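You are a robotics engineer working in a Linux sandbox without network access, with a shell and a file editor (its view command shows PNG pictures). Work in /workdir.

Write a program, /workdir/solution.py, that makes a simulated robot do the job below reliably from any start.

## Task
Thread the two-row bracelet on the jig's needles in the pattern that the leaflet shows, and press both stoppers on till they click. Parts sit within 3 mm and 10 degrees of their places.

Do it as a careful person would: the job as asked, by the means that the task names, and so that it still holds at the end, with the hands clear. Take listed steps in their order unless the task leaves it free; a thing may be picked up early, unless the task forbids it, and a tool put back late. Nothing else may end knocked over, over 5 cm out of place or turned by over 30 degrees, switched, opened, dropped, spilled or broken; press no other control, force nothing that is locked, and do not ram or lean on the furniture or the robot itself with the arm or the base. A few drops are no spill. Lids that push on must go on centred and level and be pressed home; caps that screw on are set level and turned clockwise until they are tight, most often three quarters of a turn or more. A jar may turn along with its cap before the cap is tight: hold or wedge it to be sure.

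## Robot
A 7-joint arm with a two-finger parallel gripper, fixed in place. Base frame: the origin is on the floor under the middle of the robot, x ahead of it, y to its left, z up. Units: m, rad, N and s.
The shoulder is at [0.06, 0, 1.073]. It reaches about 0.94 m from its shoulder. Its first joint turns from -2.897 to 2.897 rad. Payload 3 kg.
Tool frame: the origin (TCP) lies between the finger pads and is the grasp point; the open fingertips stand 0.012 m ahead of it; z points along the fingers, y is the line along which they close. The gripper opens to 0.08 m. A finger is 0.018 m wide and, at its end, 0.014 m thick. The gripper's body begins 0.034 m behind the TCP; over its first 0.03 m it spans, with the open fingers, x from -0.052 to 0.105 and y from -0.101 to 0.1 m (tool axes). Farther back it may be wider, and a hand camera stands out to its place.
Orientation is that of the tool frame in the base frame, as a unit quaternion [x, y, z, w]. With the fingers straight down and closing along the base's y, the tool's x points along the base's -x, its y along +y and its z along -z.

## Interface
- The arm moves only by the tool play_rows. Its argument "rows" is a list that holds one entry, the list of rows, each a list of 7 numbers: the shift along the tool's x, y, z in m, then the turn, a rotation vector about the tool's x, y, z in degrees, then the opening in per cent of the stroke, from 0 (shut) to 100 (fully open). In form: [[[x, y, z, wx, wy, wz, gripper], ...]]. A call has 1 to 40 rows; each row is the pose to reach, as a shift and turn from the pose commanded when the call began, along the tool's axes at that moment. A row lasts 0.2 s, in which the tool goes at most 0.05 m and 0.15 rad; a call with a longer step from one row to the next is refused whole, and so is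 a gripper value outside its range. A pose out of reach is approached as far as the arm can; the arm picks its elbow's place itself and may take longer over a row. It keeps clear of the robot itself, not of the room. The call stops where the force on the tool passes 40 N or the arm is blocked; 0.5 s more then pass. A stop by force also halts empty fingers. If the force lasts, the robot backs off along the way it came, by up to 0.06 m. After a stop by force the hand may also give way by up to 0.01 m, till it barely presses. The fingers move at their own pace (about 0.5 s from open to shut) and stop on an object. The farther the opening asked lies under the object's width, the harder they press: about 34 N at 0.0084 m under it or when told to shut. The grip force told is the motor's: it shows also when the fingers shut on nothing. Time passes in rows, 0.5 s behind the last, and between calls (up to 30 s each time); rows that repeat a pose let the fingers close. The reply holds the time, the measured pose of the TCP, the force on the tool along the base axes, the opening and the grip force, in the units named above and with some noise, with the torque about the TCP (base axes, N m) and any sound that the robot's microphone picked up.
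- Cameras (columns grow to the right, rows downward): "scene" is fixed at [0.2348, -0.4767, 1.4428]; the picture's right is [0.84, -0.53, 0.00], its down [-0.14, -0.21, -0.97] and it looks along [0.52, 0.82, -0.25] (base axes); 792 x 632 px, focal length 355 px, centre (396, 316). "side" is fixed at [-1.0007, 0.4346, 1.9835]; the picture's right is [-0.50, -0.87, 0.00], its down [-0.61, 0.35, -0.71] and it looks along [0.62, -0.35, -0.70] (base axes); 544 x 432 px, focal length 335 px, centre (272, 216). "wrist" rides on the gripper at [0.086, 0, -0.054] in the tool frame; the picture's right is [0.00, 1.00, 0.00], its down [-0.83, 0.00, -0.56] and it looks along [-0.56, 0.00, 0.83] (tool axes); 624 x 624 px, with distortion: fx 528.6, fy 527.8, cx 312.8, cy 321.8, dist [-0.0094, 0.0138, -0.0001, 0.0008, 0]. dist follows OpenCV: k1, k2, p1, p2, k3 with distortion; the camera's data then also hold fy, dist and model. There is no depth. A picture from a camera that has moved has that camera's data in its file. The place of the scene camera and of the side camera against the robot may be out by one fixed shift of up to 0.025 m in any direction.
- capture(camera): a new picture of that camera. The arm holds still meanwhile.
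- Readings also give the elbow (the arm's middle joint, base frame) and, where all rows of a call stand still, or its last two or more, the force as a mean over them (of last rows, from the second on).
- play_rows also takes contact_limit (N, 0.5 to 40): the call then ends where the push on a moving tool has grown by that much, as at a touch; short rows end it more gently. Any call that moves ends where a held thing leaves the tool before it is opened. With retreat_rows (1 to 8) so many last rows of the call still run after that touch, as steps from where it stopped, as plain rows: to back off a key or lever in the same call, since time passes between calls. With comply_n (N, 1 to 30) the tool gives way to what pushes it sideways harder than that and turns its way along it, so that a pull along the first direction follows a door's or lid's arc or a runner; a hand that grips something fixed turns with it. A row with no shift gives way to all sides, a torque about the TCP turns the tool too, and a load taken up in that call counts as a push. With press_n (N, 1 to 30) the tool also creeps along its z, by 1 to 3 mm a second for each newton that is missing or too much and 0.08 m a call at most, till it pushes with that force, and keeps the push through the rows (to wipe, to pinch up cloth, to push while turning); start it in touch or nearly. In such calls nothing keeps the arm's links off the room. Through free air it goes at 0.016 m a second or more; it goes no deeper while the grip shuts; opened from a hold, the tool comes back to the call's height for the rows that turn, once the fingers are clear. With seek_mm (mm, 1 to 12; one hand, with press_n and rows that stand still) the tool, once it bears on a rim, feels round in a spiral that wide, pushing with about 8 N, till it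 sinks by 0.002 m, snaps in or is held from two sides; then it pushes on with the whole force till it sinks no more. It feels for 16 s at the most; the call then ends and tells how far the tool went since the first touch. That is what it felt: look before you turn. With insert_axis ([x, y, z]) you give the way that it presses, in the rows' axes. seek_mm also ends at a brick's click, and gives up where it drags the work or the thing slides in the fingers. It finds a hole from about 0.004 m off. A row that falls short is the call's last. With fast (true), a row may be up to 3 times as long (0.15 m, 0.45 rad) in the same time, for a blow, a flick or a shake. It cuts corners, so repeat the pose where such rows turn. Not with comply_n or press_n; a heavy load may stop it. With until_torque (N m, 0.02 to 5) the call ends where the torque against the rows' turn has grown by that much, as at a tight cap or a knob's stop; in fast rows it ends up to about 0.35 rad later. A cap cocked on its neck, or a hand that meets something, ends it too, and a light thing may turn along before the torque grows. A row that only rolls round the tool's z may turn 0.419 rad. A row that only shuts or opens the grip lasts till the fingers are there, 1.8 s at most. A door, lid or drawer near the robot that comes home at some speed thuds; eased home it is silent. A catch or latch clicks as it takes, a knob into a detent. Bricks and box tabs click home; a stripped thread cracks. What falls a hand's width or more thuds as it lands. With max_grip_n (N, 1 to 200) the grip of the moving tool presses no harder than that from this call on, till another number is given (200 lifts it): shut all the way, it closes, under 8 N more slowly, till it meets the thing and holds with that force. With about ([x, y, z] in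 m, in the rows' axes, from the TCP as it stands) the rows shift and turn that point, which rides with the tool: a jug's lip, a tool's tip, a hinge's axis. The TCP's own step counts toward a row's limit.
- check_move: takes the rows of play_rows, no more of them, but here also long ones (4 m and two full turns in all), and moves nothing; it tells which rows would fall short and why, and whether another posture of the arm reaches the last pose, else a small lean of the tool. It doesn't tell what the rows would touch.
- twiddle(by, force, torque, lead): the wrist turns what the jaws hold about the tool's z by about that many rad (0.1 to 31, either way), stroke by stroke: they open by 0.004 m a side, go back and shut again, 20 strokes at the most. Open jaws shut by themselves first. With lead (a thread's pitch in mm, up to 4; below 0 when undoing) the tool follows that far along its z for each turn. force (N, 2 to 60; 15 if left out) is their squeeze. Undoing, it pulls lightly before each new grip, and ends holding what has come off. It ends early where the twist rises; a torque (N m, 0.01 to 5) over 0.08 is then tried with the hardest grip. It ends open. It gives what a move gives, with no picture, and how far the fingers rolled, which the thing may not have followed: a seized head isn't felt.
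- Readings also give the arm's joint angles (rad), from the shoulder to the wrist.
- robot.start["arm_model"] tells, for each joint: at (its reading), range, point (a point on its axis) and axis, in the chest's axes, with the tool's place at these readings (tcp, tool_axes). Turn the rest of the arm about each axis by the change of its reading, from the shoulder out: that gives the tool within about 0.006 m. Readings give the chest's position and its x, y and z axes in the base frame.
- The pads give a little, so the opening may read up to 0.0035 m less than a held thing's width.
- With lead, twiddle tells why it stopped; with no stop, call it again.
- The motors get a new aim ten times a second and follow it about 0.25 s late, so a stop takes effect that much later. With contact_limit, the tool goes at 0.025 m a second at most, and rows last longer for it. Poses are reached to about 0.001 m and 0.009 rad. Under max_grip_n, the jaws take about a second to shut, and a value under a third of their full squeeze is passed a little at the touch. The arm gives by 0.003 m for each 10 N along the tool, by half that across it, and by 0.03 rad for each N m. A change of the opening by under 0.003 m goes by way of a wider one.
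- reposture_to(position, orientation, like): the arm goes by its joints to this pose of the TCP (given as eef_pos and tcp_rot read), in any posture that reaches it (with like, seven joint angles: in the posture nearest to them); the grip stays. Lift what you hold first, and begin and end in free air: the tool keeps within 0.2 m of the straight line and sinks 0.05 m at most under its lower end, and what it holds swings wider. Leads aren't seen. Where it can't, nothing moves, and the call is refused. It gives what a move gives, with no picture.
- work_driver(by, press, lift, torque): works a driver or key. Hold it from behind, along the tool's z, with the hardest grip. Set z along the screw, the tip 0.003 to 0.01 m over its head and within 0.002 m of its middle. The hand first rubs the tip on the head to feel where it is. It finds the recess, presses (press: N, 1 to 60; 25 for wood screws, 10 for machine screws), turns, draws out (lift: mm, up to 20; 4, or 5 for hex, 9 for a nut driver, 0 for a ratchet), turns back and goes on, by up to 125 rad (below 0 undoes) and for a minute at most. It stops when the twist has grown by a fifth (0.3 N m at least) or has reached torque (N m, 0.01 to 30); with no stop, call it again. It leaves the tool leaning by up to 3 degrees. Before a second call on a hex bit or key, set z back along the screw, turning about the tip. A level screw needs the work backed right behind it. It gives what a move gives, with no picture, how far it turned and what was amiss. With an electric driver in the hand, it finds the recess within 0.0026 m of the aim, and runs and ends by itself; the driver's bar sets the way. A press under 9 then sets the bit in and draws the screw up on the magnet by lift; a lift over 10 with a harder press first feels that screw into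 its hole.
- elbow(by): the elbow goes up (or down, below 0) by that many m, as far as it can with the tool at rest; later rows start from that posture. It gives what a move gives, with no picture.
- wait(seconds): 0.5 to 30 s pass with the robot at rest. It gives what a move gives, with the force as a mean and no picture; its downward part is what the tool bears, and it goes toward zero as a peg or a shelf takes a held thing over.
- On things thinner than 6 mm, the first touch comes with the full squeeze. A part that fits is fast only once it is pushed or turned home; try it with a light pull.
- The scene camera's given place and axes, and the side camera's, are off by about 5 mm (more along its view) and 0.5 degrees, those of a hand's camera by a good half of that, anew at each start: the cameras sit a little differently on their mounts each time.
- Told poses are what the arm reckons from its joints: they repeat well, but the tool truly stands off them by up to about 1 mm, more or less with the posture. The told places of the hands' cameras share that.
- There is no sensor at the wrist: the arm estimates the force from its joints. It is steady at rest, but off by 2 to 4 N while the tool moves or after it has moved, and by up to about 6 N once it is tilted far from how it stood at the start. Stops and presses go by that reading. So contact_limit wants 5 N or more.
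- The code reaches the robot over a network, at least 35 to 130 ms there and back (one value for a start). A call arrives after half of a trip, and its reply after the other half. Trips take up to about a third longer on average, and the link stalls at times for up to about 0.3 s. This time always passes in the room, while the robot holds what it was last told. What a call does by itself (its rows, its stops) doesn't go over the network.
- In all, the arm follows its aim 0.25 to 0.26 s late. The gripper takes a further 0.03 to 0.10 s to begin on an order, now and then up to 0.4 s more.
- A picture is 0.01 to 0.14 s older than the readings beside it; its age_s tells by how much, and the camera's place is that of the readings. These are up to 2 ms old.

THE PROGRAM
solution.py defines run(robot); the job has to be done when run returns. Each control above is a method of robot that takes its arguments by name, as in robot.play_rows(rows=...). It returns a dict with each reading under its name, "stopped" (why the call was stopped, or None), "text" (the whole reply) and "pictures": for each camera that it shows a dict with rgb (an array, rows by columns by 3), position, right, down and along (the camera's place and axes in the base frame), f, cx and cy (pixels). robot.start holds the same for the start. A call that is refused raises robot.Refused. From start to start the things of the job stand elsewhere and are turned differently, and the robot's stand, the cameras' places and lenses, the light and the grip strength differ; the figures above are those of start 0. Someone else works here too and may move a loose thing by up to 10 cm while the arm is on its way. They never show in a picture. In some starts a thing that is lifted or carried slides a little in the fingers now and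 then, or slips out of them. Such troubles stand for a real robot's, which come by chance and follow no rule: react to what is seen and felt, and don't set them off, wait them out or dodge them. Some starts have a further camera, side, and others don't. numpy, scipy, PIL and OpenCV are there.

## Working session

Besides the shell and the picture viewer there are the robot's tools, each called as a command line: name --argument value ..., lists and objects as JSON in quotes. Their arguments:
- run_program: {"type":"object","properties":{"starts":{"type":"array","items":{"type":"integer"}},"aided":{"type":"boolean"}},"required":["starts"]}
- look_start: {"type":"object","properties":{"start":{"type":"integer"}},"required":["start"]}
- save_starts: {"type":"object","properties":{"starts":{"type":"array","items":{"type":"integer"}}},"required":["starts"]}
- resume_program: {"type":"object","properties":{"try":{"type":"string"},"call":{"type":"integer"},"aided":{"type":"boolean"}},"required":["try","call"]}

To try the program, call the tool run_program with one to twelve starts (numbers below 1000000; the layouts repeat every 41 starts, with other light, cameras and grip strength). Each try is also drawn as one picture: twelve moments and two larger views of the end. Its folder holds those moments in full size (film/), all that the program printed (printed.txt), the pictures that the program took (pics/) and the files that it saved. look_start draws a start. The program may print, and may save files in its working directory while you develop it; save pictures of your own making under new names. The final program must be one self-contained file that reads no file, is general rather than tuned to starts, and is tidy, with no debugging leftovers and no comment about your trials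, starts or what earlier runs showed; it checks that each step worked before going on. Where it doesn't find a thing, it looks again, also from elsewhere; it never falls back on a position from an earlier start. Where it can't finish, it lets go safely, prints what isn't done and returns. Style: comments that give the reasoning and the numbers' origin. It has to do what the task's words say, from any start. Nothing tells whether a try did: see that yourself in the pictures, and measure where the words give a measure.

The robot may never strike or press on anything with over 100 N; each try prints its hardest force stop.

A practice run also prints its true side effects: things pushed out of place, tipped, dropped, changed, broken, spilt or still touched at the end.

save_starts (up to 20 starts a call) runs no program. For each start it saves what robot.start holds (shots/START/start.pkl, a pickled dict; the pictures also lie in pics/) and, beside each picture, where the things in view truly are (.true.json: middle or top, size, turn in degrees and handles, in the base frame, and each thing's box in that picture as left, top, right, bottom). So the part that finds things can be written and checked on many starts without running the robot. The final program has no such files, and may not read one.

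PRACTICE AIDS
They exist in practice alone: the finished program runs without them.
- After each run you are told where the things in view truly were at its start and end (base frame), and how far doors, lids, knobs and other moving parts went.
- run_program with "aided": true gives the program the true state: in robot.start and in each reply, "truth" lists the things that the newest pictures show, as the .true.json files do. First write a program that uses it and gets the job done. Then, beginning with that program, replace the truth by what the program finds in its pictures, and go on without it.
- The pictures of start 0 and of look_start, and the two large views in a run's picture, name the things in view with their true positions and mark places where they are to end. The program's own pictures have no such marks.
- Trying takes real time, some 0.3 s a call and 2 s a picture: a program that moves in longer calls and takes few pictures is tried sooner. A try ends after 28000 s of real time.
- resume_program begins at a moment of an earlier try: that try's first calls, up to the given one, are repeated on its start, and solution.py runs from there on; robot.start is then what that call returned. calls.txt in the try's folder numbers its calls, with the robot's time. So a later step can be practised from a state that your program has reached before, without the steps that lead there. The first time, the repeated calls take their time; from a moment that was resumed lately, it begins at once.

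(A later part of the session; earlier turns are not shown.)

run_program --starts '[3,4,7,8,11,13,15,16,19,23]'

```text
start 3: the program ran to its end; ended at 33 s after 28 calls; force stops 0; side effects: none; picture: runs/009_start3/film.png
truly, at the start (base frame, m): end bar middle [0.465, -0.296, 0.745], turned -81.0 degrees; teal barrel bead middle [0.632, 0.473, 0.747], turned 165.0 degrees; cream barrel bead middle [0.629, 0.117, 0.747], turned 7.0 degrees; spacer bar middle [0.614, -0.055, 0.744], turned -36.0 degrees; cream barrel bead middle [0.526, 0.088, 0.747], turned -93.0 degrees; orange barrel bead middle [0.614, 0.211, 0.751], turned -17.0 degrees; spacer bar middle [0.553, 0.015, 0.744], turned 63.0 degrees; orange barrel bead middle [0.665, 0.238, 0.751], turned -59.0 degrees; teal barrel bead middle [0.69, 0.478, 0.747], turned -5.0 degrees; teal barrel bead middle [0.522, 0.335, 0.751], turned 129.0 degrees; orange barrel bead middle [0.466, 0.42, 0.747], turned 10.0 degrees; spacer bar middle [0.464, 0.006, 0.744], turned 48.0 degrees; orange barrel bead middle [0.486, 0.126, 0.747], turned 64.0 degrees; cream barrel bead middle [0.455, 0.356, 0.747], turned 9.0 degrees; spacer bar middle [0.659, -0.246, 0.748], turned 149.0 degrees; cream barrel bead middle [0.463, 0.07, 0.747], turned -9.0 degrees
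truly, at the end (base frame, m): end bar middle [0.465, -0.296, 0.745], turned -81.0 degrees; teal barrel bead middle [0.632, 0.473, 0.747], turned 165.0 degrees; spacer bar middle [0.614, -0.055, 0.744], turned -36.0 degrees; cream barrel bead middle [0.526, 0.088, 0.747], turned -93.0 degrees; orange barrel bead middle [0.614, 0.211, 0.751], turned -17.0 degrees; spacer bar middle [0.553, 0.015, 0.744], turned 63.0 degrees; orange barrel bead middle [0.665, 0.238, 0.751], turned -59.0 degrees; teal barrel bead middle [0.69, 0.478, 0.747], turned -5.0 degrees; teal barrel bead middle [0.522, 0.335, 0.751], turned 129.0 degrees; orange barrel bead middle [0.466, 0.42, 0.747], turned 10.0 degrees; spacer bar middle [0.464, 0.006, 0.744], turned 48.0 degrees; orange barrel bead middle [0.486, 0.126, 0.747], turned 64.0 degrees; cream barrel bead middle [0.455, 0.356, 0.747], turned 9.0 degrees; cream barrel bead middle [0.463, 0.07, 0.747], turned -9.0 degrees; teal barrel bead middle [0.451, 0.185, 0.747], turned -55.0 degrees; end bar middle [0.502, 0.039, 0.745], turned 129.0 degrees
jig [0.6088 0.0358 0.7393] 0.38 0.51

start 4: the program ran to its end; ended at 36 s after 30 calls; force stops 0; side effects: none; picture: runs/009_start4/film.png
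truly, at the start (base frame, m): end bar middle [0.396, 0.324, 0.745], turned 85.0 degrees; teal barrel bead middle [0.175, 0.408, 0.747], turned 4.0 degrees; cream barrel bead middle [0.342, 0.475, 0.747], turned -30.0 degrees; spacer bar middle [0.519, 0.263, 0.748], turned 64.0 degrees; cream barrel bead middle [0.074, 0.523, 0.747], turned 78.0 degrees; orange barrel bead middle [0.281, 0.742, 0.747], turned -69.0 degrees; spacer bar middle [0.699, 0.314, 0.744], turned 98.0 degrees; orange barrel bead middle [0.009, 0.605, 0.747], turned -45.0 degrees; teal barrel bead middle [0.114, 0.722, 0.747], turned -41.0 degrees; teal barrel bead middle [0.331, 0.315, 0.747], turned 133.0 degrees; orange barrel bead middle [0.356, 0.61, 0.747], turned -10.0 degrees; spacer bar middle [0.629, 0.339, 0.744], turned -141.0 degrees; orange barrel bead middle [0.208, 0.588, 0.751], turned 139.0 degrees; cream barrel bead middle [0.028, 0.654, 0.747], turned 144.0 degrees; spacer bar middle [0.291, 0.373, 0.744], turned -139.0 degrees; cream barrel bead middle [0.224, 0.39, 0.747], turned -106.0 degrees
truly, at the end (base frame, m): end bar middle [0.396, 0.324, 0.745], turned 85.0 degrees; teal barrel bead middle [0.175, 0.408, 0.747], turned 4.0 degrees; cream barrel bead middle [0.342, 0.475, 0.747], turned -30.0 degrees; spacer bar middle [0.519, 0.263, 0.748], turned 64.0 degrees; cream barrel bead middle [0.074, 0.523, 0.747], turned 78.0 degrees; orange barrel bead middle [0.281, 0.742, 0.747], turned -69.0 degrees; spacer bar middle [0.699, 0.314, 0.744], turned 98.0 degrees; orange barrel bead middle [0.009, 0.605, 0.747], turned -45.0 degrees; teal barrel bead middle [0.114, 0.722, 0.747], turned -41.0 degrees; teal barrel bead middle [0.331, 0.315, 0.747], turned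 133.0 degrees; orange barrel bead middle [0.356, 0.61, 0.747], turned -10.0 degrees; spacer bar middle [0.629, 0.339, 0.744], turned -141.0 degrees; orange barrel bead middle [0.208, 0.588, 0.751], turned 139.0 degrees; cream barrel bead middle [0.028, 0.654, 0.747], turned 144.0 degrees; spacer bar middle [0.291, 0.373, 0.744], turned -139.0 degrees; cream barrel bead middle [0.224, 0.39, 0.747], turned -106.0 degrees
jig [0.4058 0.4057 0.7401] 45.33 0.44

start 7: the program ran to its end; ended at 39 s after 32 calls; force stops 0; side effects: none; picture: runs/009_start7/film.png
truly, at the start (base frame, m): end bar middle [0.18, -0.642, 0.749], turned 140.0 degrees; teal barrel bead middle [0.677, -0.064, 0.747], turned 149.0 degrees; cream barrel bead middle [0.462, -0.11, 0.747], turned 95.0 degrees; spacer bar middle [0.344, -0.473, 0.744], turned 146.0 degrees; cream barrel bead middle [0.623, -0.123, 0.751], turned 17.0 degrees; orange barrel bead middle [0.786, -0.172, 0.747], turned 67.0 degrees; orange barrel bead middle [0.434, -0.273, 0.747], turned 86.0 degrees; teal barrel bead middle [0.358, -0.318, 0.747], turned -26.0 degrees; orange barrel bead middle [0.589, -0.002, 0.747], turned 0.0 degrees; spacer bar middle [0.274, -0.37, 0.744], turned 171.0 degrees; orange barrel bead middle [0.688, -0.322, 0.747], turned 16.0 degrees; cream barrel bead middle [0.3, -0.305, 0.747], turned 22.0 degrees; spacer bar middle [0.153, -0.429, 0.744], turned 70.0 degrees; cream barrel bead middle [0.405, -0.334, 0.747], turned 134.0 degrees; teal barrel bead middle [0.506, -0.091, 0.747], turned 144.0 degrees; end bar middle [0.339, -0.7, 0.745], turned -2.0 degrees
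truly, at the end (base frame, m): end bar middle [0.18, -0.642, 0.749], turned 140.0 degrees; teal barrel bead middle [0.677, -0.064, 0.747], turned 149.0 degrees; cream barrel bead middle [0.462, -0.11, 0.747], turned 95.0 degrees; spacer bar middle [0.344, -0.473, 0.744], turned 146.0 degrees; cream barrel bead middle [0.623, -0.123, 0.751], turned 17.0 degrees; orange barrel bead middle [0.786, -0.172, 0.747], turned 67.0 degrees; orange barrel bead middle [0.434, -0.273, 0.747], turned 86.0 degrees; teal barrel bead middle [0.358, -0.318, 0.747], turned -26.0 degrees; orange barrel bead middle [0.589, -0.002, 0.747], turned 0.0 degrees; spacer bar middle [0.274, -0.37, 0.744], turned 171.0 degrees; orange barrel bead middle [0.688, -0.322, 0.747], turned 16.0 degrees; cream barrel bead middle [0.3, -0.305, 0.747], turned 22.0 degrees; spacer bar middle [0.153, -0.429, 0.744], turned 70.0 degrees; teal barrel bead middle [0.506, -0.091, 0.747], turned 144.0 degrees; end bar middle [0.339, -0.7, 0.745], turned -2.0 degrees; blue barrel bead middle [0.539, -0.171, 0.751], turned -135.0 degrees
jig [ 0.407  -0.4054  0.7393] -45.59 0.34

start 8: the program ran to its end; ended at 14 s after 6 calls; force stops 0; side effects: none; picture: runs/009_start8/film.png
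truly, at the start (base frame, m): end bar middle [0.523, 0.388, 0.745], turned -152.0 degrees; teal barrel bead middle [-0.001, 0.487, 0.747], turned -82.0 degrees; cream barrel bead middle [0.006, 0.63, 0.751], turned -130.0 degrees; spacer bar middle [0.208, 0.397, 0.744], turned 133.0 degrees; cream barrel bead middle [0.248, 0.327, 0.747], turned -125.0 degrees; orange barrel bead middle [0.173, 0.476, 0.747], turned 162.0 degrees; spacer bar middle [0.147, 0.33, 0.744], turned 179.0 degrees; orange barrel bead middle [0.089, 0.42, 0.747], turned 40.0 degrees; teal barrel bead middle [0.043, 0.841, 0.747], turned 178.0 degrees; teal barrel bead middle [0.203, 0.284, 0.747], turned -90.0 degrees; orange barrel bead middle [0.206, 0.662, 0.747], turned 124.0 degrees; spacer bar middle [0.478, 0.216, 0.748], turned -10.0 degrees; orange barrel bead middle [0.077, 0.501, 0.751], turned 88.0 degrees; cream barrel bead middle [-0.112, 0.709, 0.747], turned 39.0 degrees; spacer bar middle [0.504, 0.159, 0.748], turned 165.0 degrees; cream barrel bead middle [0.144, 0.394, 0.747], turned 40.0 degrees
truly, at the end (base frame, m): end bar middle [0.523, 0.388, 0.745], turned -152.0 degrees; teal barrel bead middle [-0.001, 0.487, 0.747], turned -82.0 degrees; cream barrel bead middle [0.006, 0.63, 0.751], turned -130.0 degrees; spacer bar middle [0.208, 0.397, 0.744], turned 133.0 degrees; cream barrel bead middle [0.248, 0.327, 0.747], turned -125.0 degrees; orange barrel bead middle [0.173, 0.476, 0.747], turned 162.0 degrees; spacer bar middle [0.147, 0.33, 0.744], turned 179.0 degrees; orange barrel bead middle [0.089, 0.42, 0.747], turned 40.0 degrees; teal barrel bead middle [0.043, 0.841, 0.747], turned 178.0 degrees; teal barrel bead middle [0.203, 0.284, 0.747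], turned -90.0 degrees; orange barrel bead middle [0.206, 0.662, 0.747], turned 124.0 degrees; spacer bar middle [0.478, 0.216, 0.748], turned -10.0 degrees; orange barrel bead middle [0.077, 0.501, 0.751], turned 88.0 degrees; cream barrel bead middle [-0.112, 0.709, 0.747], turned 39.0 degrees; spacer bar middle [0.504, 0.159, 0.748], turned 165.0 degrees; cream barrel bead middle [0.144, 0.394, 0.747], turned 40.0 degrees
nojig

start 11: the program ran to its end; ended at 38 s after 28 calls; force stops 0; side effects: none; picture: runs/009_start11/film.png
truly, at the start (base frame, m): end bar middle [0.412, -0.128, 0.745], turned 2.0 degrees; teal barrel bead middle [0.484, 0.521, 0.751], turned 175.0 degrees; cream barrel bead middle [0.427, 0.339, 0.747], turned 17.0 degrees; spacer bar middle [0.597, -0.288, 0.744], turned -33.0 degrees; cream barrel bead middle [0.67, 0.374, 0.747], turned -18.0 degrees; orange barrel bead middle [0.429, 0.253, 0.747], turned 14.0 degrees; spacer bar middle [0.695, -0.057, 0.744], turned -118.0 degrees; orange barrel bead middle [0.445, 0.436, 0.747], turned 62.0 degrees; teal barrel bead middle [0.666, 0.57, 0.747], turned -129.0 degrees; teal barrel bead middle [0.481, 0.325, 0.751], turned 95.0 degrees; orange barrel bead middle [0.626, 0.324, 0.751], turned 104.0 degrees; spacer bar middle [0.639, -0.102, 0.748], turned 83.0 degrees; orange barrel bead middle [0.515, 0.095, 0.747], turned 0.0 degrees; cream barrel bead middle [0.453, 0.221, 0.747], turned 115.0 degrees; spacer bar middle [0.491, -0.122, 0.748], turned 68.0 degrees; cream barrel bead middle [0.718, 0.389, 0.747], turned 113.0 degrees
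truly, at the end (base frame, m): end bar middle [0.412, -0.128, 0.745], turned 2.0 degrees; teal barrel bead middle [0.484, 0.521, 0.751], turned 175.0 degrees; cream barrel bead middle [0.427, 0.339, 0.747], turned 17.0 degrees; spacer bar middle [0.597, -0.288, 0.744], turned -33.0 degrees; cream barrel bead middle [0.67, 0.374, 0.747], turned -18.0 degrees; orange barrel bead middle [0.429, 0.253, 0.747], turned 14.0 degrees; orange barrel bead middle [0.445, 0.436, 0.747], turned 62.0 degrees; teal barrel bead middle [0.666, 0.57, 0.747], turned -129.0 degrees; teal barrel bead middle [0.481, 0.325, 0.751], turned 95.0 degrees; orange barrel bead middle [0.626, 0.324, 0.751], turned 104.0 degrees; cream barrel bead middle [0.453, 0.221, 0.747], turned 115.0 degrees; cream barrel bead middle [0.718, 0.389, 0.747], turned 113.0 degrees; teal barrel bead middle [0.416, 0.549, 0.747], turned -27.0 degrees; bead stopper middle [0.657, -0.302, 0.747], turned 157.0 degrees; blue barrel bead middle [0.502, 0.402, 0.751], turned -90.0 degrees; blue barrel bead middle [0.606, 0.402, 0.751], turned -90.0 degrees
jig [0.5745 0.1416 0.74  ] 0.33 0.37

start 13: the program ran to its end; ended at 37 s after 30 calls; force stops 0; side effects: none; picture: runs/009_start13/film.png
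truly, at the start (base frame, m): end bar middle [0.6, 0.234, 0.749], turned 73.0 degrees; spacer bar middle [0.358, 0.242, 0.744], turned 168.0 degrees; cream barrel bead middle [0.31, 0.277, 0.747], turned -161.0 degrees; orange barrel bead middle [0.333, 0.364, 0.747], turned -103.0 degrees; spacer bar middle [0.264, 0.339, 0.744], turned 16.0 degrees; orange barrel bead middle [0.237, 0.405, 0.747], turned -14.0 degrees; orange barrel bead middle [0.299, 0.509, 0.747], turned 44.0 degrees; spacer bar middle [0.393, 0.184, 0.744], turned -57.0 degrees; orange barrel bead middle [0.26, 0.506, 0.747], turned 125.0 degrees; spacer bar middle [0.629, 0.096, 0.744], turned -138.0 degrees; cream barrel bead middle [0.268, 0.599, 0.751], turned -55.0 degrees; teal barrel bead middle [0.264, 0.454, 0.747], turned -80.0 degrees; end bar middle [0.601, 0.374, 0.745], turned 135.0 degrees; bead stopper middle [0.632, 0.271, 0.751], turned 32.0 degrees; bead stopper middle [0.507, 0.171, 0.751], turned -59.0 degrees; two-hole bar tray middle [0.525, 0.262, 0.745], turned -37.0 degrees
truly, at the end (base frame, m): end bar middle [0.6, 0.234, 0.749], turned 73.0 degrees; teal barrel bead middle [0.142, 0.833, 0.747], turned 14.0 degrees; cream barrel bead middle [0.296, 0.72, 0.747], turned 153.0 degrees; spacer bar middle [0.358, 0.242, 0.744], turned 168.0 degrees; cream barrel bead middle [0.31, 0.277, 0.747], turned -161.0 degrees; orange barrel bead middle [0.333, 0.364, 0.747], turned -103.0 degrees; spacer bar middle [0.264, 0.339, 0.744], turned 16.0 degrees; orange barrel bead middle [0.237, 0.405, 0.747], turned -14.0 degrees; teal barrel bead middle [0.1, 0.722, 0.751], turned 134.0 degrees; teal barrel bead middle [0.076, 0.529, 0.747], turned -73.0 degrees; spacer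 bar middle [0.393, 0.184, 0.744], turned -57.0 degrees; cream barrel bead middle [0.082, 0.81, 0.747], turned -23.0 degrees; spacer bar middle [0.629, 0.096, 0.744], turned -138.0 degrees; cream barrel bead middle [0.268, 0.599, 0.751], turned -55.0 degrees; teal barrel bead middle [0.264, 0.454, 0.747], turned -80.0 degrees; end bar middle [0.601, 0.374, 0.745], turned 135.0 degrees
jig [0.3556 0.4571 0.7407] 44.82 0.39

start 15: the program ran to its end; ended at 31 s after 28 calls; force stops 0; side effects: none; picture: runs/009_start15/film.png
truly, at the start (base frame, m): end bar middle [0.362, -0.179, 0.745], turned 101.0 degrees; teal barrel bead middle [0.491, 0.011, 0.747], turned -176.0 degrees; cream barrel bead middle [0.529, 0.291, 0.751], turned 170.0 degrees; spacer bar middle [0.478, -0.248, 0.748], turned -14.0 degrees; cream barrel bead middle [0.538, 0.074, 0.751], turned 104.0 degrees; orange barrel bead middle [0.348, -0.101, 0.747], turned 84.0 degrees; spacer bar middle [0.549, -0.355, 0.748], turned 94.0 degrees; orange barrel bead middle [0.362, 0.188, 0.747], turned -125.0 degrees; teal barrel bead middle [0.342, 0.259, 0.747], turned 147.0 degrees; teal barrel bead middle [0.661, 0.187, 0.747], turned 119.0 degrees; orange barrel bead middle [0.361, 0.349, 0.747], turned -73.0 degrees; spacer bar middle [0.435, -0.07, 0.744], turned -98.0 degrees; orange barrel bead middle [0.334, -0.014, 0.747], turned -82.0 degrees; cream barrel bead middle [0.404, -0.038, 0.747], turned -35.0 degrees; spacer bar middle [0.653, -0.313, 0.744], turned -127.0 degrees; cream barrel bead middle [0.364, 0.288, 0.747], turned 38.0 degrees
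truly, at the end (base frame, m): end bar middle [0.362, -0.179, 0.745], turned 101.0 degrees; teal barrel bead middle [0.491, 0.011, 0.747], turned -176.0 degrees; cream barrel bead middle [0.529, 0.291, 0.751], turned 170.0 degrees; spacer bar middle [0.478, -0.248, 0.748], turned -14.0 degrees; cream barrel bead middle [0.538, 0.074, 0.751], turned 104.0 degrees; orange barrel bead middle [0.348, -0.101, 0.747], turned 84.0 degrees; spacer bar middle [0.549, -0.355, 0.748], turned 94.0 degrees; orange barrel bead middle [0.362, 0.188, 0.747], turned -125.0 degrees; teal barrel bead middle [0.342, 0.259, 0.747], turned 147.0 degrees; teal barrel bead middle [0.661, 0.187, 0.747], turned 119.0 degrees; orange barrel bead middle [0.361, 0.349, 0.747], turned -73.0 degrees; spacer bar middle [0.435, -0.07, 0.744], turned -98.0 degrees; orange barrel bead middle [0.334, -0.014, 0.747], turned -82.0 degrees; cream barrel bead middle [0.404, -0.038, 0.747], turned -35.0 degrees; spacer bar middle [0.653, -0.313, 0.744], turned -127.0 degrees; cream barrel bead middle [0.364, 0.288, 0.747], turned 38.0 degrees
jig [ 0.5036 -0.0703  0.7412] -0.68 0.38

start 16: the program ran to its end; ended at 33 s after 28 calls; force stops 0; side effects: none; picture: runs/009_start16/film.png
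truly, at the start (base frame, m): end bar middle [0.76, -0.201, 0.745], turned 145.0 degrees; teal barrel bead middle [0.557, 0.171, 0.747], turned 116.0 degrees; cream barrel bead middle [0.613, 0.329, 0.751], turned -5.0 degrees; spacer bar middle [0.723, -0.093, 0.744], turned 51.0 degrees; cream barrel bead middle [0.74, 0.313, 0.747], turned -67.0 degrees; orange barrel bead middle [0.465, 0.068, 0.747], turned -39.0 degrees; spacer bar middle [0.525, 0.089, 0.744], turned 153.0 degrees; orange barrel bead middle [0.656, 0.462, 0.751], turned -22.0 degrees; teal barrel bead middle [0.578, 0.515, 0.751], turned 103.0 degrees; teal barrel bead middle [0.46, 0.127, 0.747], turned -79.0 degrees; orange barrel bead middle [0.519, 0.297, 0.751], turned -93.0 degrees; spacer bar middle [0.689, -0.315, 0.744], turned -173.0 degrees; orange barrel bead middle [0.749, 0.369, 0.747], turned -158.0 degrees; cream barrel bead middle [0.473, 0.22, 0.747], turned -62.0 degrees; spacer bar middle [0.593, -0.001, 0.744], turned 153.0 degrees; cream barrel bead middle [0.719, 0.525, 0.747], turned -21.0 degrees
truly, at the end (base frame, m): end bar middle [0.76, -0.201, 0.745], turned 145.0 degrees; teal barrel bead middle [0.557, 0.171, 0.747], turned 116.0 degrees; cream barrel bead middle [0.613, 0.329, 0.751], turned -5.0 degrees; spacer bar middle [0.723, -0.093, 0.744], turned 51.0 degrees; cream barrel bead middle [0.74, 0.313, 0.747], turned -67.0 degrees; orange barrel bead middle [0.465, 0.068, 0.747], turned -39.0 degrees; spacer bar middle [0.525, 0.089, 0.744], turned 153.0 degrees; orange barrel bead middle [0.656, 0.462, 0.751], turned -22.0 degrees; teal barrel bead middle [0.578, 0.515, 0.751], turned 103.0 degrees; teal barrel bead middle [0.46, 0.127, 0.747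], turned -79.0 degrees; orange barrel bead middle [0.519, 0.297, 0.751], turned -93.0 degrees; spacer bar middle [0.689, -0.315, 0.744], turned -173.0 degrees; orange barrel bead middle [0.749, 0.369, 0.747], turned -158.0 degrees; cream barrel bead middle [0.473, 0.22, 0.747], turned -62.0 degrees; spacer bar middle [0.593, -0.001, 0.744], turned 153.0 degrees; cream barrel bead middle [0.719, 0.525, 0.747], turned -21.0 degrees
jig [0.6087 0.1063 0.7407] -0.07 0.41

start 19: the program ran to its end; ended at 41 s after 32 calls; force stops 0; side effects: none; picture: runs/009_start19/film.png
truly, at the start (base frame, m): end bar middle [0.083, -0.653, 0.745], turned 155.0 degrees; teal barrel bead middle [0.466, -0.3, 0.747], turned 55.0 degrees; cream barrel bead middle [0.817, -0.239, 0.747], turned 176.0 degrees; spacer bar middle [0.26, -0.65, 0.748], turned -82.0 degrees; cream barrel bead middle [0.805, -0.286, 0.747], turned -87.0 degrees; orange barrel bead middle [0.401, -0.3, 0.747], turned -83.0 degrees; spacer bar middle [0.142, -0.685, 0.744], turned 156.0 degrees; orange barrel bead middle [0.691, -0.342, 0.747], turned -97.0 degrees; teal barrel bead middle [0.756, -0.307, 0.747], turned 106.0 degrees; teal barrel bead middle [0.317, -0.326, 0.747], turned 54.0 degrees; orange barrel bead middle [0.572, -0.061, 0.747], turned 11.0 degrees; spacer bar middle [0.393, -0.617, 0.744], turned 176.0 degrees; orange barrel bead middle [0.422, -0.237, 0.747], turned 103.0 degrees; cream barrel bead middle [0.547, -0.178, 0.751], turned 111.0 degrees; spacer bar middle [0.233, -0.702, 0.748], turned -95.0 degrees; cream barrel bead middle [0.734, -0.094, 0.747], turned 112.0 degrees
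truly, at the end (base frame, m): end bar middle [0.083, -0.653, 0.745], turned 155.0 degrees; teal barrel bead middle [0.466, -0.3, 0.747], turned 55.0 degrees; cream barrel bead middle [0.817, -0.239, 0.747], turned 176.0 degrees; spacer bar middle [0.26, -0.65, 0.748], turned -82.0 degrees; cream barrel bead middle [0.805, -0.286, 0.747], turned -87.0 degrees; orange barrel bead middle [0.401, -0.3, 0.747], turned -83.0 degrees; spacer bar middle [0.142, -0.685, 0.744], turned 156.0 degrees; orange barrel bead middle [0.691, -0.342, 0.747], turned -97.0 degrees; teal barrel bead middle [0.756, -0.307, 0.747], turned 106.0 degrees; teal barrel bead middle [0.317, -0.326, 0.747], turned 54.0 degrees; orange barrel bead middle [0.572, -0.061, 0.747], turned 11.0 degrees; spacer bar middle [0.393, -0.617, 0.744], turned 176.0 degrees; orange barrel bead middle [0.422, -0.237, 0.747], turned 103.0 degrees; cream barrel bead middle [0.547, -0.178, 0.751], turned 111.0 degrees; spacer bar middle [0.233, -0.702, 0.748], turned -95.0 degrees; cream barrel bead middle [0.734, -0.094, 0.747], turned 112.0 degrees
jig [ 0.4549 -0.406   0.7386] -45.42 0.54

start 23: the program ran to its end; ended at 30 s after 28 calls; force stops 0; side effects: none; picture: runs/009_start23/film.png
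truly, at the start (base frame, m): end bar middle [0.634, -0.102, 0.745], turned -10.0 degrees; teal barrel bead middle [0.39, 0.197, 0.747], turned -17.0 degrees; cream barrel bead middle [0.447, 0.465, 0.751], turned -117.0 degrees; spacer bar middle [0.4, 0.105, 0.744], turned -177.0 degrees; cream barrel bead middle [0.369, 0.575, 0.747], turned -53.0 degrees; orange barrel bead middle [0.496, 0.498, 0.751], turned -146.0 degrees; spacer bar middle [0.515, -0.068, 0.748], turned 29.0 degrees; orange barrel bead middle [0.37, 0.442, 0.747], turned 169.0 degrees; teal barrel bead middle [0.416, 0.16, 0.747], turned 110.0 degrees; teal barrel bead middle [0.44, 0.518, 0.751], turned -142.0 degrees; orange barrel bead middle [0.471, 0.588, 0.747], turned 95.0 degrees; spacer bar middle [0.368, -0.028, 0.744], turned 28.0 degrees; orange barrel bead middle [0.509, 0.457, 0.751], turned 111.0 degrees; cream barrel bead middle [0.583, 0.572, 0.747], turned -148.0 degrees; spacer bar middle [0.483, 0.046, 0.744], turned 143.0 degrees; cream barrel bead middle [0.52, 0.555, 0.747], turned 35.0 degrees
truly, at the end (base frame, m): end bar middle [0.634, -0.102, 0.745], turned -10.0 degrees; teal barrel bead middle [0.39, 0.197, 0.747], turned -17.0 degrees; cream barrel bead middle [0.447, 0.465, 0.751], turned -117.0 degrees; spacer bar middle [0.4, 0.105, 0.744], turned -177.0 degrees; cream barrel bead middle [0.369, 0.575, 0.747], turned -53.0 degrees; orange barrel bead middle [0.496, 0.498, 0.751], turned -146.0 degrees; spacer bar middle [0.515, -0.068, 0.748], turned 29.0 degrees; orange barrel bead middle [0.37, 0.442, 0.747], turned 169.0 degrees; teal barrel bead middle [0.416, 0.16, 0.747], turned 110.0 degrees; teal barrel bead middle [0.44, 0.518, 0.751],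 turned -142.0 degrees; orange barrel bead middle [0.471, 0.588, 0.747], turned 95.0 degrees; spacer bar middle [0.368, -0.028, 0.744], turned 28.0 degrees; orange barrel bead middle [0.509, 0.457, 0.751], turned 111.0 degrees; cream barrel bead middle [0.583, 0.572, 0.747], turned -148.0 degrees; spacer bar middle [0.483, 0.046, 0.744], turned 143.0 degrees; cream barrel bead middle [0.52, 0.555, 0.747], turned 35.0 degrees
jig [0.5024 0.141  0.7397] -0.17 0.24
```

```bash
cd /workdir && ls && cat src/a_base.py
```

```text
dev
pics
runs
shots
solution.py
src
start0
from functools import cached_property

import cv2
import numpy as np
from scipy import ndimage
from scipy.optimize import least_squares
from scipy.spatial.transform import Rotation

MM = 1e-3
UP = np.array([0.0, 0.0, 1.0])

TABLE_GUESS = 0.74
PLATE = np.array([80, 120, 14]) * MM
BLOCK = np.array([22, 48, 6]) * MM
MARKS = np.array([[-30, 50, 15.4], [-30, -50, 15.4], [30, 50, 15.4], [30, -50, 15.4], [-18, 34, 14.3]]) * MM
MOUNT = np.array([0.086, 0.0, -0.054])


def turn(axis, degrees):
    return Rotation.from_euler(axis, degrees, degrees=True).as_matrix()


def pose(position=(0, 0, 0), rotation=np.eye(3)):
    out = np.eye(4)
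    out[:3, :3], out[:3, 3] = rotation, position
    return out


def inverse(frame):
    return pose(-frame[:3, :3].T @ frame[:3, 3], frame[:3, :3].T)


def apply(frame, points):
    return np.asarray(points) @ frame[:3, :3].T + frame[:3, 3]


def small_pose(six):
    return pose(six[:3], Rotation.from_rotvec(six[3:]).as_matrix())


def hand(yaw, pitch=0.0):
    return turn("z", yaw) @ turn("y", 180 + pitch)


def heading(vector):
    return np.degrees(np.arctan2(vector[1], vector[0]))


def wrap(degrees, period=360):
    return (degrees + period / 2) % period - period / 2


class View:
    def __init__(self, picture, fix=np.eye(4)):
        self.rgb = np.asarray(picture["rgb"], np.float32)
        axes = np.array([picture["right"], picture["down"], picture["along"]], float).T
        self.told = pose(picture["position"], Rotation.from_matrix(axes).as_matrix())
        self.frame = self.told @ fix
        self.lens = np.array([[picture["f"], 0, picture["cx"]],
                              [0, picture.get("fy", picture["f"]), picture["cy"]], [0, 0, 1.0]])
        self.dist = np.array(picture.get("dist", np.zeros(5)), float)
        self.open = np.pad(np.ones(np.subtract(self.rgb.shape[:2], 4), np.float32), 2)

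    @cached_property
    def edges(self):
        return edge_field(self.rgb, 1.1, 0.03)

    def free(self, pixels):
        return self.sample(pixels.reshape(-1, *pixels.shape[-2:]), self.open).reshape(pixels.shape[:-1])

    def pixels(self, local):
        depth = np.maximum(local[..., 2], 1e-3)
        x, y = np.clip(local[..., 0] / depth, -1.5, 1.5), np.clip(local[..., 1] / depth, -1.5, 1.5)
        k1, k2, p1, p2, k3 = self.dist
        r2 = x * x + y * y
        gain = 1 + r2 * (k1 + r2 * (k2 + r2 * k3))
        u = x * gain + 2 * p1 * x * y + p2 * (r2 + 2 * x * x)
        v = y * gain + p1 * (r2 + 2 * y * y) + 2 * p2 * x * y
        return np.stack([u * self.lens[0, 0] + self.lens[0, 2], v * self.lens[1, 1] + self.lens[1, 2]], -1)

    def project(self, points):
        return self.pixels(apply(inverse(self.frame), points))

    def rays(self, pixels):
        flat = cv2.undistortPoints(np.asarray(pixels, float).reshape(-1, 1, 2), self.lens, self.dist)
        return np.c_[flat.reshape(-1, 2), np.ones(len(flat))] @ self.frame[:3, :3].T

    def on_level(self, pixels, height):
        rays, eye = self.rays(pixels), self.frame[:3, 3]
        return eye + rays * ((height - eye[2]) / rays[:, 2:])

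    def sample(self, pixels, image=None):
        image = self.rgb if image is None else image
        grid = np.asarray(pixels, np.float32)
        return cv2.remap(image, grid[..., 0], grid[..., 1], cv2.INTER_LINEAR, borderMode=cv2.BORDER_REPLICATE)

    def inside(self, pixels, border=0):
        rows, columns = self.rgb.shape[:2]
        return ((pixels >= border) & (pixels <= np.array([columns, rows]) - 1 - border)).all(-1)

    def flatten(self, frame, xs, ys):
        grid = np.stack([*np.meshgrid(xs, ys, indexing="ij"), np.zeros((len(xs), len(ys)))], -1)
        pixels = self.project(apply(frame, grid))
        return self.sample(pixels), self.inside(pixels)


def jig_template(yaw, step):
    ticks = np.arange(-78 * MM, 78.1 * MM, step / 2)
    grid = np.stack([*np.meshgrid(ticks, ticks, indexing="ij")], -1) @ turn("z", yaw)[:2, :2]
    image = np.full(grid.shape[:2] + (3,), (185, 175, 150), np.float32)
    image[(abs(grid) < PLATE[:2] / 2).all(-1)] = (85, 55, 42)
    image[(abs(grid) < BLOCK[:2] / 2).all(-1)] = (95, 98, 105)
    for mark, radius in zip(MARKS, (4, 4, 4, 4, 6)):
        image[np.linalg.norm(grid - mark[:2], axis=-1) < radius * MM] = (190, 188, 180)
    return cv2.GaussianBlur(image, (0, 0), 1.5)[::2, ::2]


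def tones(rgb):
    log = np.log(rgb + 8)
    return np.dstack([log.mean(-1), 3 * (log[..., 0] - log[..., 1])]).astype(np.float32)


def mark_pixels(view, jig):
    found = np.full((len(MARKS), 2), np.nan)
    ticks = np.arange(-11 * MM, 11.1 * MM, 0.25 * MM)
    for index, mark in enumerate(MARKS):
        radius = (6 if index == 4 else 4) * MM
        patch, seen = view.flatten(jig @ pose(mark), ticks, ticks)
        blue = patch[..., 2]
        ground = np.percentile(blue, 30)
        disc = (np.hypot(*np.meshgrid(ticks, ticks)) < radius + 2 * MM) * 1.0
        disc_in = (np.hypot(*np.meshgrid(ticks, ticks)) < radius) * 1.0
        kernel = disc_in / disc_in.sum() - (disc - disc_in) / (disc - disc_in).sum()
        score = cv2.filter2D(np.minimum(blue / ground, 2.2), -1, kernel.astype(np.float32), borderType=cv2.BORDER_REPLICATE)
        score[np.hypot(*np.meshgrid(ticks, ticks)) > 6 * MM] = 0
        row, column = np.unravel_index(score.argmax(), score.shape)
        if score.max() < 0.5:
            continue
        near = np.hypot(*np.meshgrid(ticks - ticks[column], ticks - ticks[row])) < radius + 1.5 * MM
        if not seen[near].all():
            continue
        level = (ground + np.percentile(blue[near], 80)) / 2
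        points = cv2.findNonZero(((blue > level) & near).astype(np.uint8))
        moments = cv2.moments(cv2.convexHull(points))
        if not 0.6 < moments["m00"] * (0.25 * MM) ** 2 / (np.pi * radius ** 2) < 1.5:
            continue
        centre = ticks[0] + np.array([moments["m01"], moments["m10"]]) / moments["m00"] * 0.25 * MM
        found[index] = view.project(apply(jig, mark + [*centre, 0]))
    return found


def spot_jig(view, table):
    step = 2 * MM
    middle = view.on_level([[312, 260]], table)[0]
    ticks = np.arange(-0.4, 0.4, step)
    flat, seen = view.flatten(pose([*middle[:2], table + PLATE[2]]), ticks, ticks)
    image = tones(cv2.GaussianBlur(flat, (0, 0), 0.7))
    whole = cv2.erode(seen.astype(np.uint8), np.ones((61, 61), np.uint8))[39:-39, 39:-39]
    guesses = []
    for yaw in range(0, 360, 5):
        score = cv2.matchTemplate(image, tones(jig_template(yaw, step)), cv2.TM_CCOEFF_NORMED) * whole
        row, column = np.unravel_index(score.argmax(), score.shape)
        guesses.append((score.max(), yaw, middle[0] + ticks[row + 39], middle[1] + ticks[column + 39]))
    for score, yaw, x, y in sorted(guesses, reverse=True)[:4]:
        jig = pose([x, y, table], turn("z", yaw))
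        marks = mark_pixels(view, jig)
        if score > 0.6 and not np.isnan(marks).any():
            jig, _, miss = fit_jig([(view, marks)], jig, False)
            if miss < 1.5:
                return jig
    return None


def fit_jig(sightings, jig, with_camera):
    def unpack(x):
        return jig @ pose(x[:3], turn("z", np.degrees(x[3]))), small_pose(x[4:]) if with_camera else None

    def misses(x):
        frame, fix = unpack(x)
        out = []
        for view, marks in sightings:
            camera = view.told @ fix if with_camera else view.frame
            out.append((view.pixels(apply(inverse(camera) @ frame, MARKS)) - marks)[~np.isnan(marks)])
        prior = [x[4:7] / (4 * MM), x[7:] / 0.008] if with_camera else []
        return np.concatenate(out + [0.4 * np.asarray(p) for p in prior])

    fit = least_squares(misses, np.zeros(10 if with_camera else 4), x_scale=MM, loss="soft_l1", f_scale=0.7)
    return *unpack(fit.x), float(np.sqrt(np.mean(fit.fun ** 2)))
```

```bash
cd /workdir && cat dev/devhead.py src/b_arm.py src/c_see.py
```

```text
import pickle, sys
LOG = []
TRACE = open("trace.txt", "w", buffering=1)
np.set_printoptions(precision=4, suppress=True, linewidth=200)
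STROKE = 0.08


class Arm:
    def __init__(self, robot):
        self.robot, self.reply = robot, robot.start
        self.fix = np.eye(4)
        self.aim = self.measured()
        self.mount = inverse(self.aim) @ View(robot.start["pictures"]["wrist"]).told
        self.jaw = STROKE

    def measured(self):
        return pose(self.reply["eef_pos"], Rotation.from_quat(self.reply["tcp_rot"]).as_matrix())

    def look(self, tag=""):
        got = self.robot.capture(camera="wrist")
        view = View(got["pictures"]["wrist"], self.fix)
        LOG.append((tag, {**self.reply, **got, "fix": self.fix, "aim": self.aim}))  # DEV
        return view

    def play(self, poses, **options):
        rows = []
        for target in poses:
            step = inverse(self.aim) @ target
            spin = Rotation.from_matrix(step[:3, :3]).as_rotvec(degrees=True)
            rows.append([*map(float, step[:3, 3]), *map(float, spin), float(100 * self.jaw / STROKE)])
        self.reply = self.robot.play_rows(rows=[rows], **options)
        self.aim = poses[-1]
        off = inverse(self.aim) @ self.measured()  # DEV
        print("  play", len(rows), self.aim[:3, 3].round(4), (off[:3, 3] * 1e3).round(1), Rotation.from_matrix(off[:3, :3]).as_rotvec(degrees=True).round(2), self.reply["ft_force"], self.reply["opening"], self.reply["clock"], self.reply["stopped"], self.reply.get("heard", ""), file=TRACE)  # DEV
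        if self.reply["stopped"] or np.linalg.norm(self.measured()[:3, 3] - self.aim[:3, 3]) > 2.5 * MM:
            self.aim = self.measured()
            return False
        return True

    def move(self, *targets, stride=0.04, **options):
        path, here = [], self.aim
        for target in targets:
            path += between(here, target, stride)
            here = target
        while path:
            turns = Rotation.from_matrix([self.aim[:3, :3].T @ p[:3, :3] for p in path[:40]]).magnitude()
            count = int(np.argmax(turns > 2.9)) if (turns > 2.9).any() else len(turns)
            if not self.play(path[:count], **options):
                return False
            path = path[count:]
        return True


def split_yaw(frame):
    quat = Rotation.from_matrix(frame[:3, :3] @ hand(0).T).as_quat()
    yaw = 2 * np.degrees(np.arctan2(quat[2], quat[3]))
    middle = heading(frame[:3, 3]) + 45
    yaw = middle + wrap(yaw - middle)
    return yaw, Rotation.from_matrix(hand(yaw).T @ frame[:3, :3]).as_rotvec()


def between(start, end, stride):
    (yaw0, lean0), (yaw1, lean1) = split_yaw(start), split_yaw(end)
    angle = np.hypot(np.radians(yaw1 - yaw0), np.linalg.norm(lean1 - lean0))
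    count = int(max(1, np.ceil(np.linalg.norm(end[:3, 3] - start[:3, 3]) / stride), np.ceil(angle / 0.125)))
    return [pose(start[:3, 3] + t * (end[:3, 3] - start[:3, 3]),
                 hand(yaw0 + t * (yaw1 - yaw0)) @ Rotation.from_rotvec(lean0 + t * (lean1 - lean0)).as_matrix())
            for t in np.arange(1, count + 1) / count]


def lathe(profile):
    angles = np.arange(32) * np.pi / 16
    return np.array([[r * np.cos(a), r * np.sin(a), z] for r, z in profile for a in angles]) * MM


def corners(size):
    return np.array([[x, y, z] for x in (-0.5, 0.5) for y in (-0.5, 0.5) for z in (-0.5, 0.5)]) * size


BEAD_SIZE = np.array([18, 18, 15]) * MM
SIZE = {"spacer": np.array([39, 12, 8]) * MM, "end": np.array([39, 14, 10]) * MM,
        "stopper": np.array([14, 14, 14]) * MM}
BEAD_HULL = lathe([(r, s * z) for r, z in ((9, 2.5), (8.7, 4.6), (7.8, 6.3), (6.6, 7.2), (5.2, 7.5)) for s in (-1, 1)])
HULL = {"spacer": corners(SIZE["spacer"]), "end": corners(SIZE["end"]),
        "stopper": lathe([(6.2, -7), (7, -6), (7, 5), (5.6, 7)])}
BARS = ("spacer", "end")
HOLE, PITCH = 2.5 * MM, 20 * MM


class Part:
    def __init__(self, kind, frame):
        self.kind, self.frame = kind, frame
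        self.size, self.hull = SIZE.get(kind, BEAD_SIZE), HULL.get(kind, BEAD_HULL)
        self.holes = [-PITCH / 2, PITCH / 2] if kind in BARS else [] if kind == "stopper" else [0.0]
        self.support, self.slant = 0.0, 0.0

    @property
    def at(self):
        return self.frame[:3, 3]

    @property
    def upright(self):
        return abs(self.frame[2, 2]) > 0.9

    def outline(self, view):
        eye = apply(inverse(self.frame), view.frame[:3, 3])
        pixels = view.project(apply(self.frame, self.hull)).astype(np.float32)
        order = cv2.convexHull(pixels, returnPoints=False).ravel()
        ring = np.append(order, order[0])
        run = np.r_[0, np.cumsum(np.linalg.norm(np.diff(pixels[ring], axis=0), axis=1))]
        places = (np.arange(64) + 0.5) / 64 * run[-1]
        points = np.stack([np.interp(places, run, c) for c in self.hull[ring].T], -1)
        ahead = np.stack([np.interp((places + run[-1] / 400) % run[-1], run, c) for c in self.hull[ring].T], -1)
        angles = np.arange(16) * np.pi / 8
        for x in self.holes if abs(eye[2]) > 0.3 * np.linalg.norm(eye) else []:
            rims = [np.c_[x + HOLE * np.cos(a), HOLE * np.sin(a), np.full(16, np.sign(eye[2]) * self.size[2] / 2)]
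                    for a in (angles, angles + 0.05)]
            points, ahead = np.r_[points, rims[0]], np.r_[ahead, rims[1]]
        return points, ahead


def edge_field(rgb, blur, floor):
    log = cv2.GaussianBlur(np.log(rgb + 12), (0, 0), blur)
    du, dv = cv2.Sobel(log, -1, 1, 0, scale=1 / 8), cv2.Sobel(log, -1, 0, 1, scale=1 / 8)
    uu, vv, uv = (du * du).sum(-1), (dv * dv).sum(-1), (du * dv).sum(-1)
    power = uu + vv + floor ** 2
    return np.dstack([(uu - vv) / power, 2 * uv / power, (power / floor ** 2) ** 0.25])


def agreement(view, outline, frames):
    camera = inverse(view.frame) @ frames
    here, ahead = (view.pixels(points @ camera[:, :3, :3].transpose(0, 2, 1) + camera[:, None, :3, 3])
                   for points in outline)
    du, dv = np.moveaxis(ahead - here, -1, 0)
    field = view.sample(here, view.edges)
    along = (field[..., 0] * (dv * dv - du * du) - field[..., 1] * 2 * du * dv) / (du * du + dv * dv + 1e-12)
    return along * view.free(here), field[..., 2]


def settle(view, part, spread, axes=np.eye(3), tries=400):
    dice = np.random.default_rng(0)
    spread = np.asarray(spread, float)
    start, used = part.frame, spread > 0
    mean, root = np.zeros(used.sum()), np.eye(used.sum())
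    for count in (tries, tries // 2, 100, 100, 100, 100):
        draws = mean + dice.standard_normal((count, len(mean))) @ root.T
        six = np.zeros((count, 6))
        six[:, used] = draws * spread[used]
        frames = np.tile(start, (count, 1, 1))
        frames[:, :3, 3] += six[:, :3] @ axes.T
        frames[:, :3, :3] = Rotation.from_rotvec(six[:, 3:] @ axes.T).as_matrix() @ start[:3, :3]
        along, strength = agreement(view, part.outline(view), frames)
        best = np.argsort(-(along * strength).mean(1))[:12]
        weights = np.linspace(1, 0.1, 12) ** 2
        mean = np.average(draws[best], 0, weights)
        root = np.linalg.cholesky(np.atleast_2d(np.cov(draws[best].T, aweights=weights)) * 1.3 + 1e-6 * np.eye(len(mean)))
        part.frame = frames[best[0]]
    seen = view.free(view.project(apply(part.frame, part.outline(view)[0])))
    along = agreement(view, part.outline(view), part.frame[None])[0][0]
    part.support = along[:64].sum() / max(seen[:64].sum(), 24)
    part.bore = along[64:].mean() if len(along) > 64 else 0.0
    return part


def shade(view, part):
    points, _ = part.outline(view)
    rim = view.project(apply(part.frame, points[:64]))
    middle = rim.mean(0)
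    inner = np.stack([middle + (rim - middle) * k for k in (0.5, 0.62, 0.74)])
    colours = view.sample(inner)[view.free(inner) > 0]
    return np.median(colours, 0) if len(colours) else np.ones(3)


def candidates(view, table_frame):
    middle = apply(inverse(table_frame), view.on_level([[312, 280]], table_frame[2, 3])[0])
    xs, ys = np.arange(-0.215, 0.26, MM), middle[1] + np.arange(-0.26, 0.26, MM)
    flat, _ = view.flatten(table_frame @ pose([0, 0, 9 * MM]), xs, ys)
    field = cv2.GaussianBlur(edge_field(flat, 1.0, 0.04)[..., :2], (0, 0), 1.0)

    def response(points, normals):
        total = 0
        for channel, weights in enumerate((np.cos(2 * normals), np.sin(2 * normals))):
            kernel = np.zeros((49, 49), np.float32)
            np.add.at(kernel, tuple(np.round(points[:, ::-1] + 24).astype(int).T), weights / len(points))
            total = total + cv2.filter2D(field[..., channel], -1, kernel)
        return total

    angles = np.arange(60) * np.pi / 30
    rounds = [response(r * np.c_[np.cos(angles), np.sin(angles)], angles) for r in (7.5, 9.5)]
    sides = np.array([[u, v] for u in range(-18, 19) for v in (-7, 7)] + [[u, v] for u in (-20, 20) for v in np.arange(-5, 5.1, 0.5)])
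    facing = np.r_[np.full(74, np.pi / 2), np.zeros(42)]
    slants = np.arange(0, 180, 10)
    bars = [response(sides @ turn("z", a)[:2, :2].T, facing + np.radians(a)) for a in slants]
    found = []
    for maps, is_bar in ((np.array(rounds), False), (np.array(bars), True)):
        top = maps.max(0)
        for row, column in zip(*np.nonzero((top == ndimage.maximum_filter(top, 13)) & (top > 0.27))):
            found.append((is_bar, xs[row], ys[column], 90 - slants[maps[:, row, column].argmax()] if is_bar else 0, top[row, column]))
    return found
```

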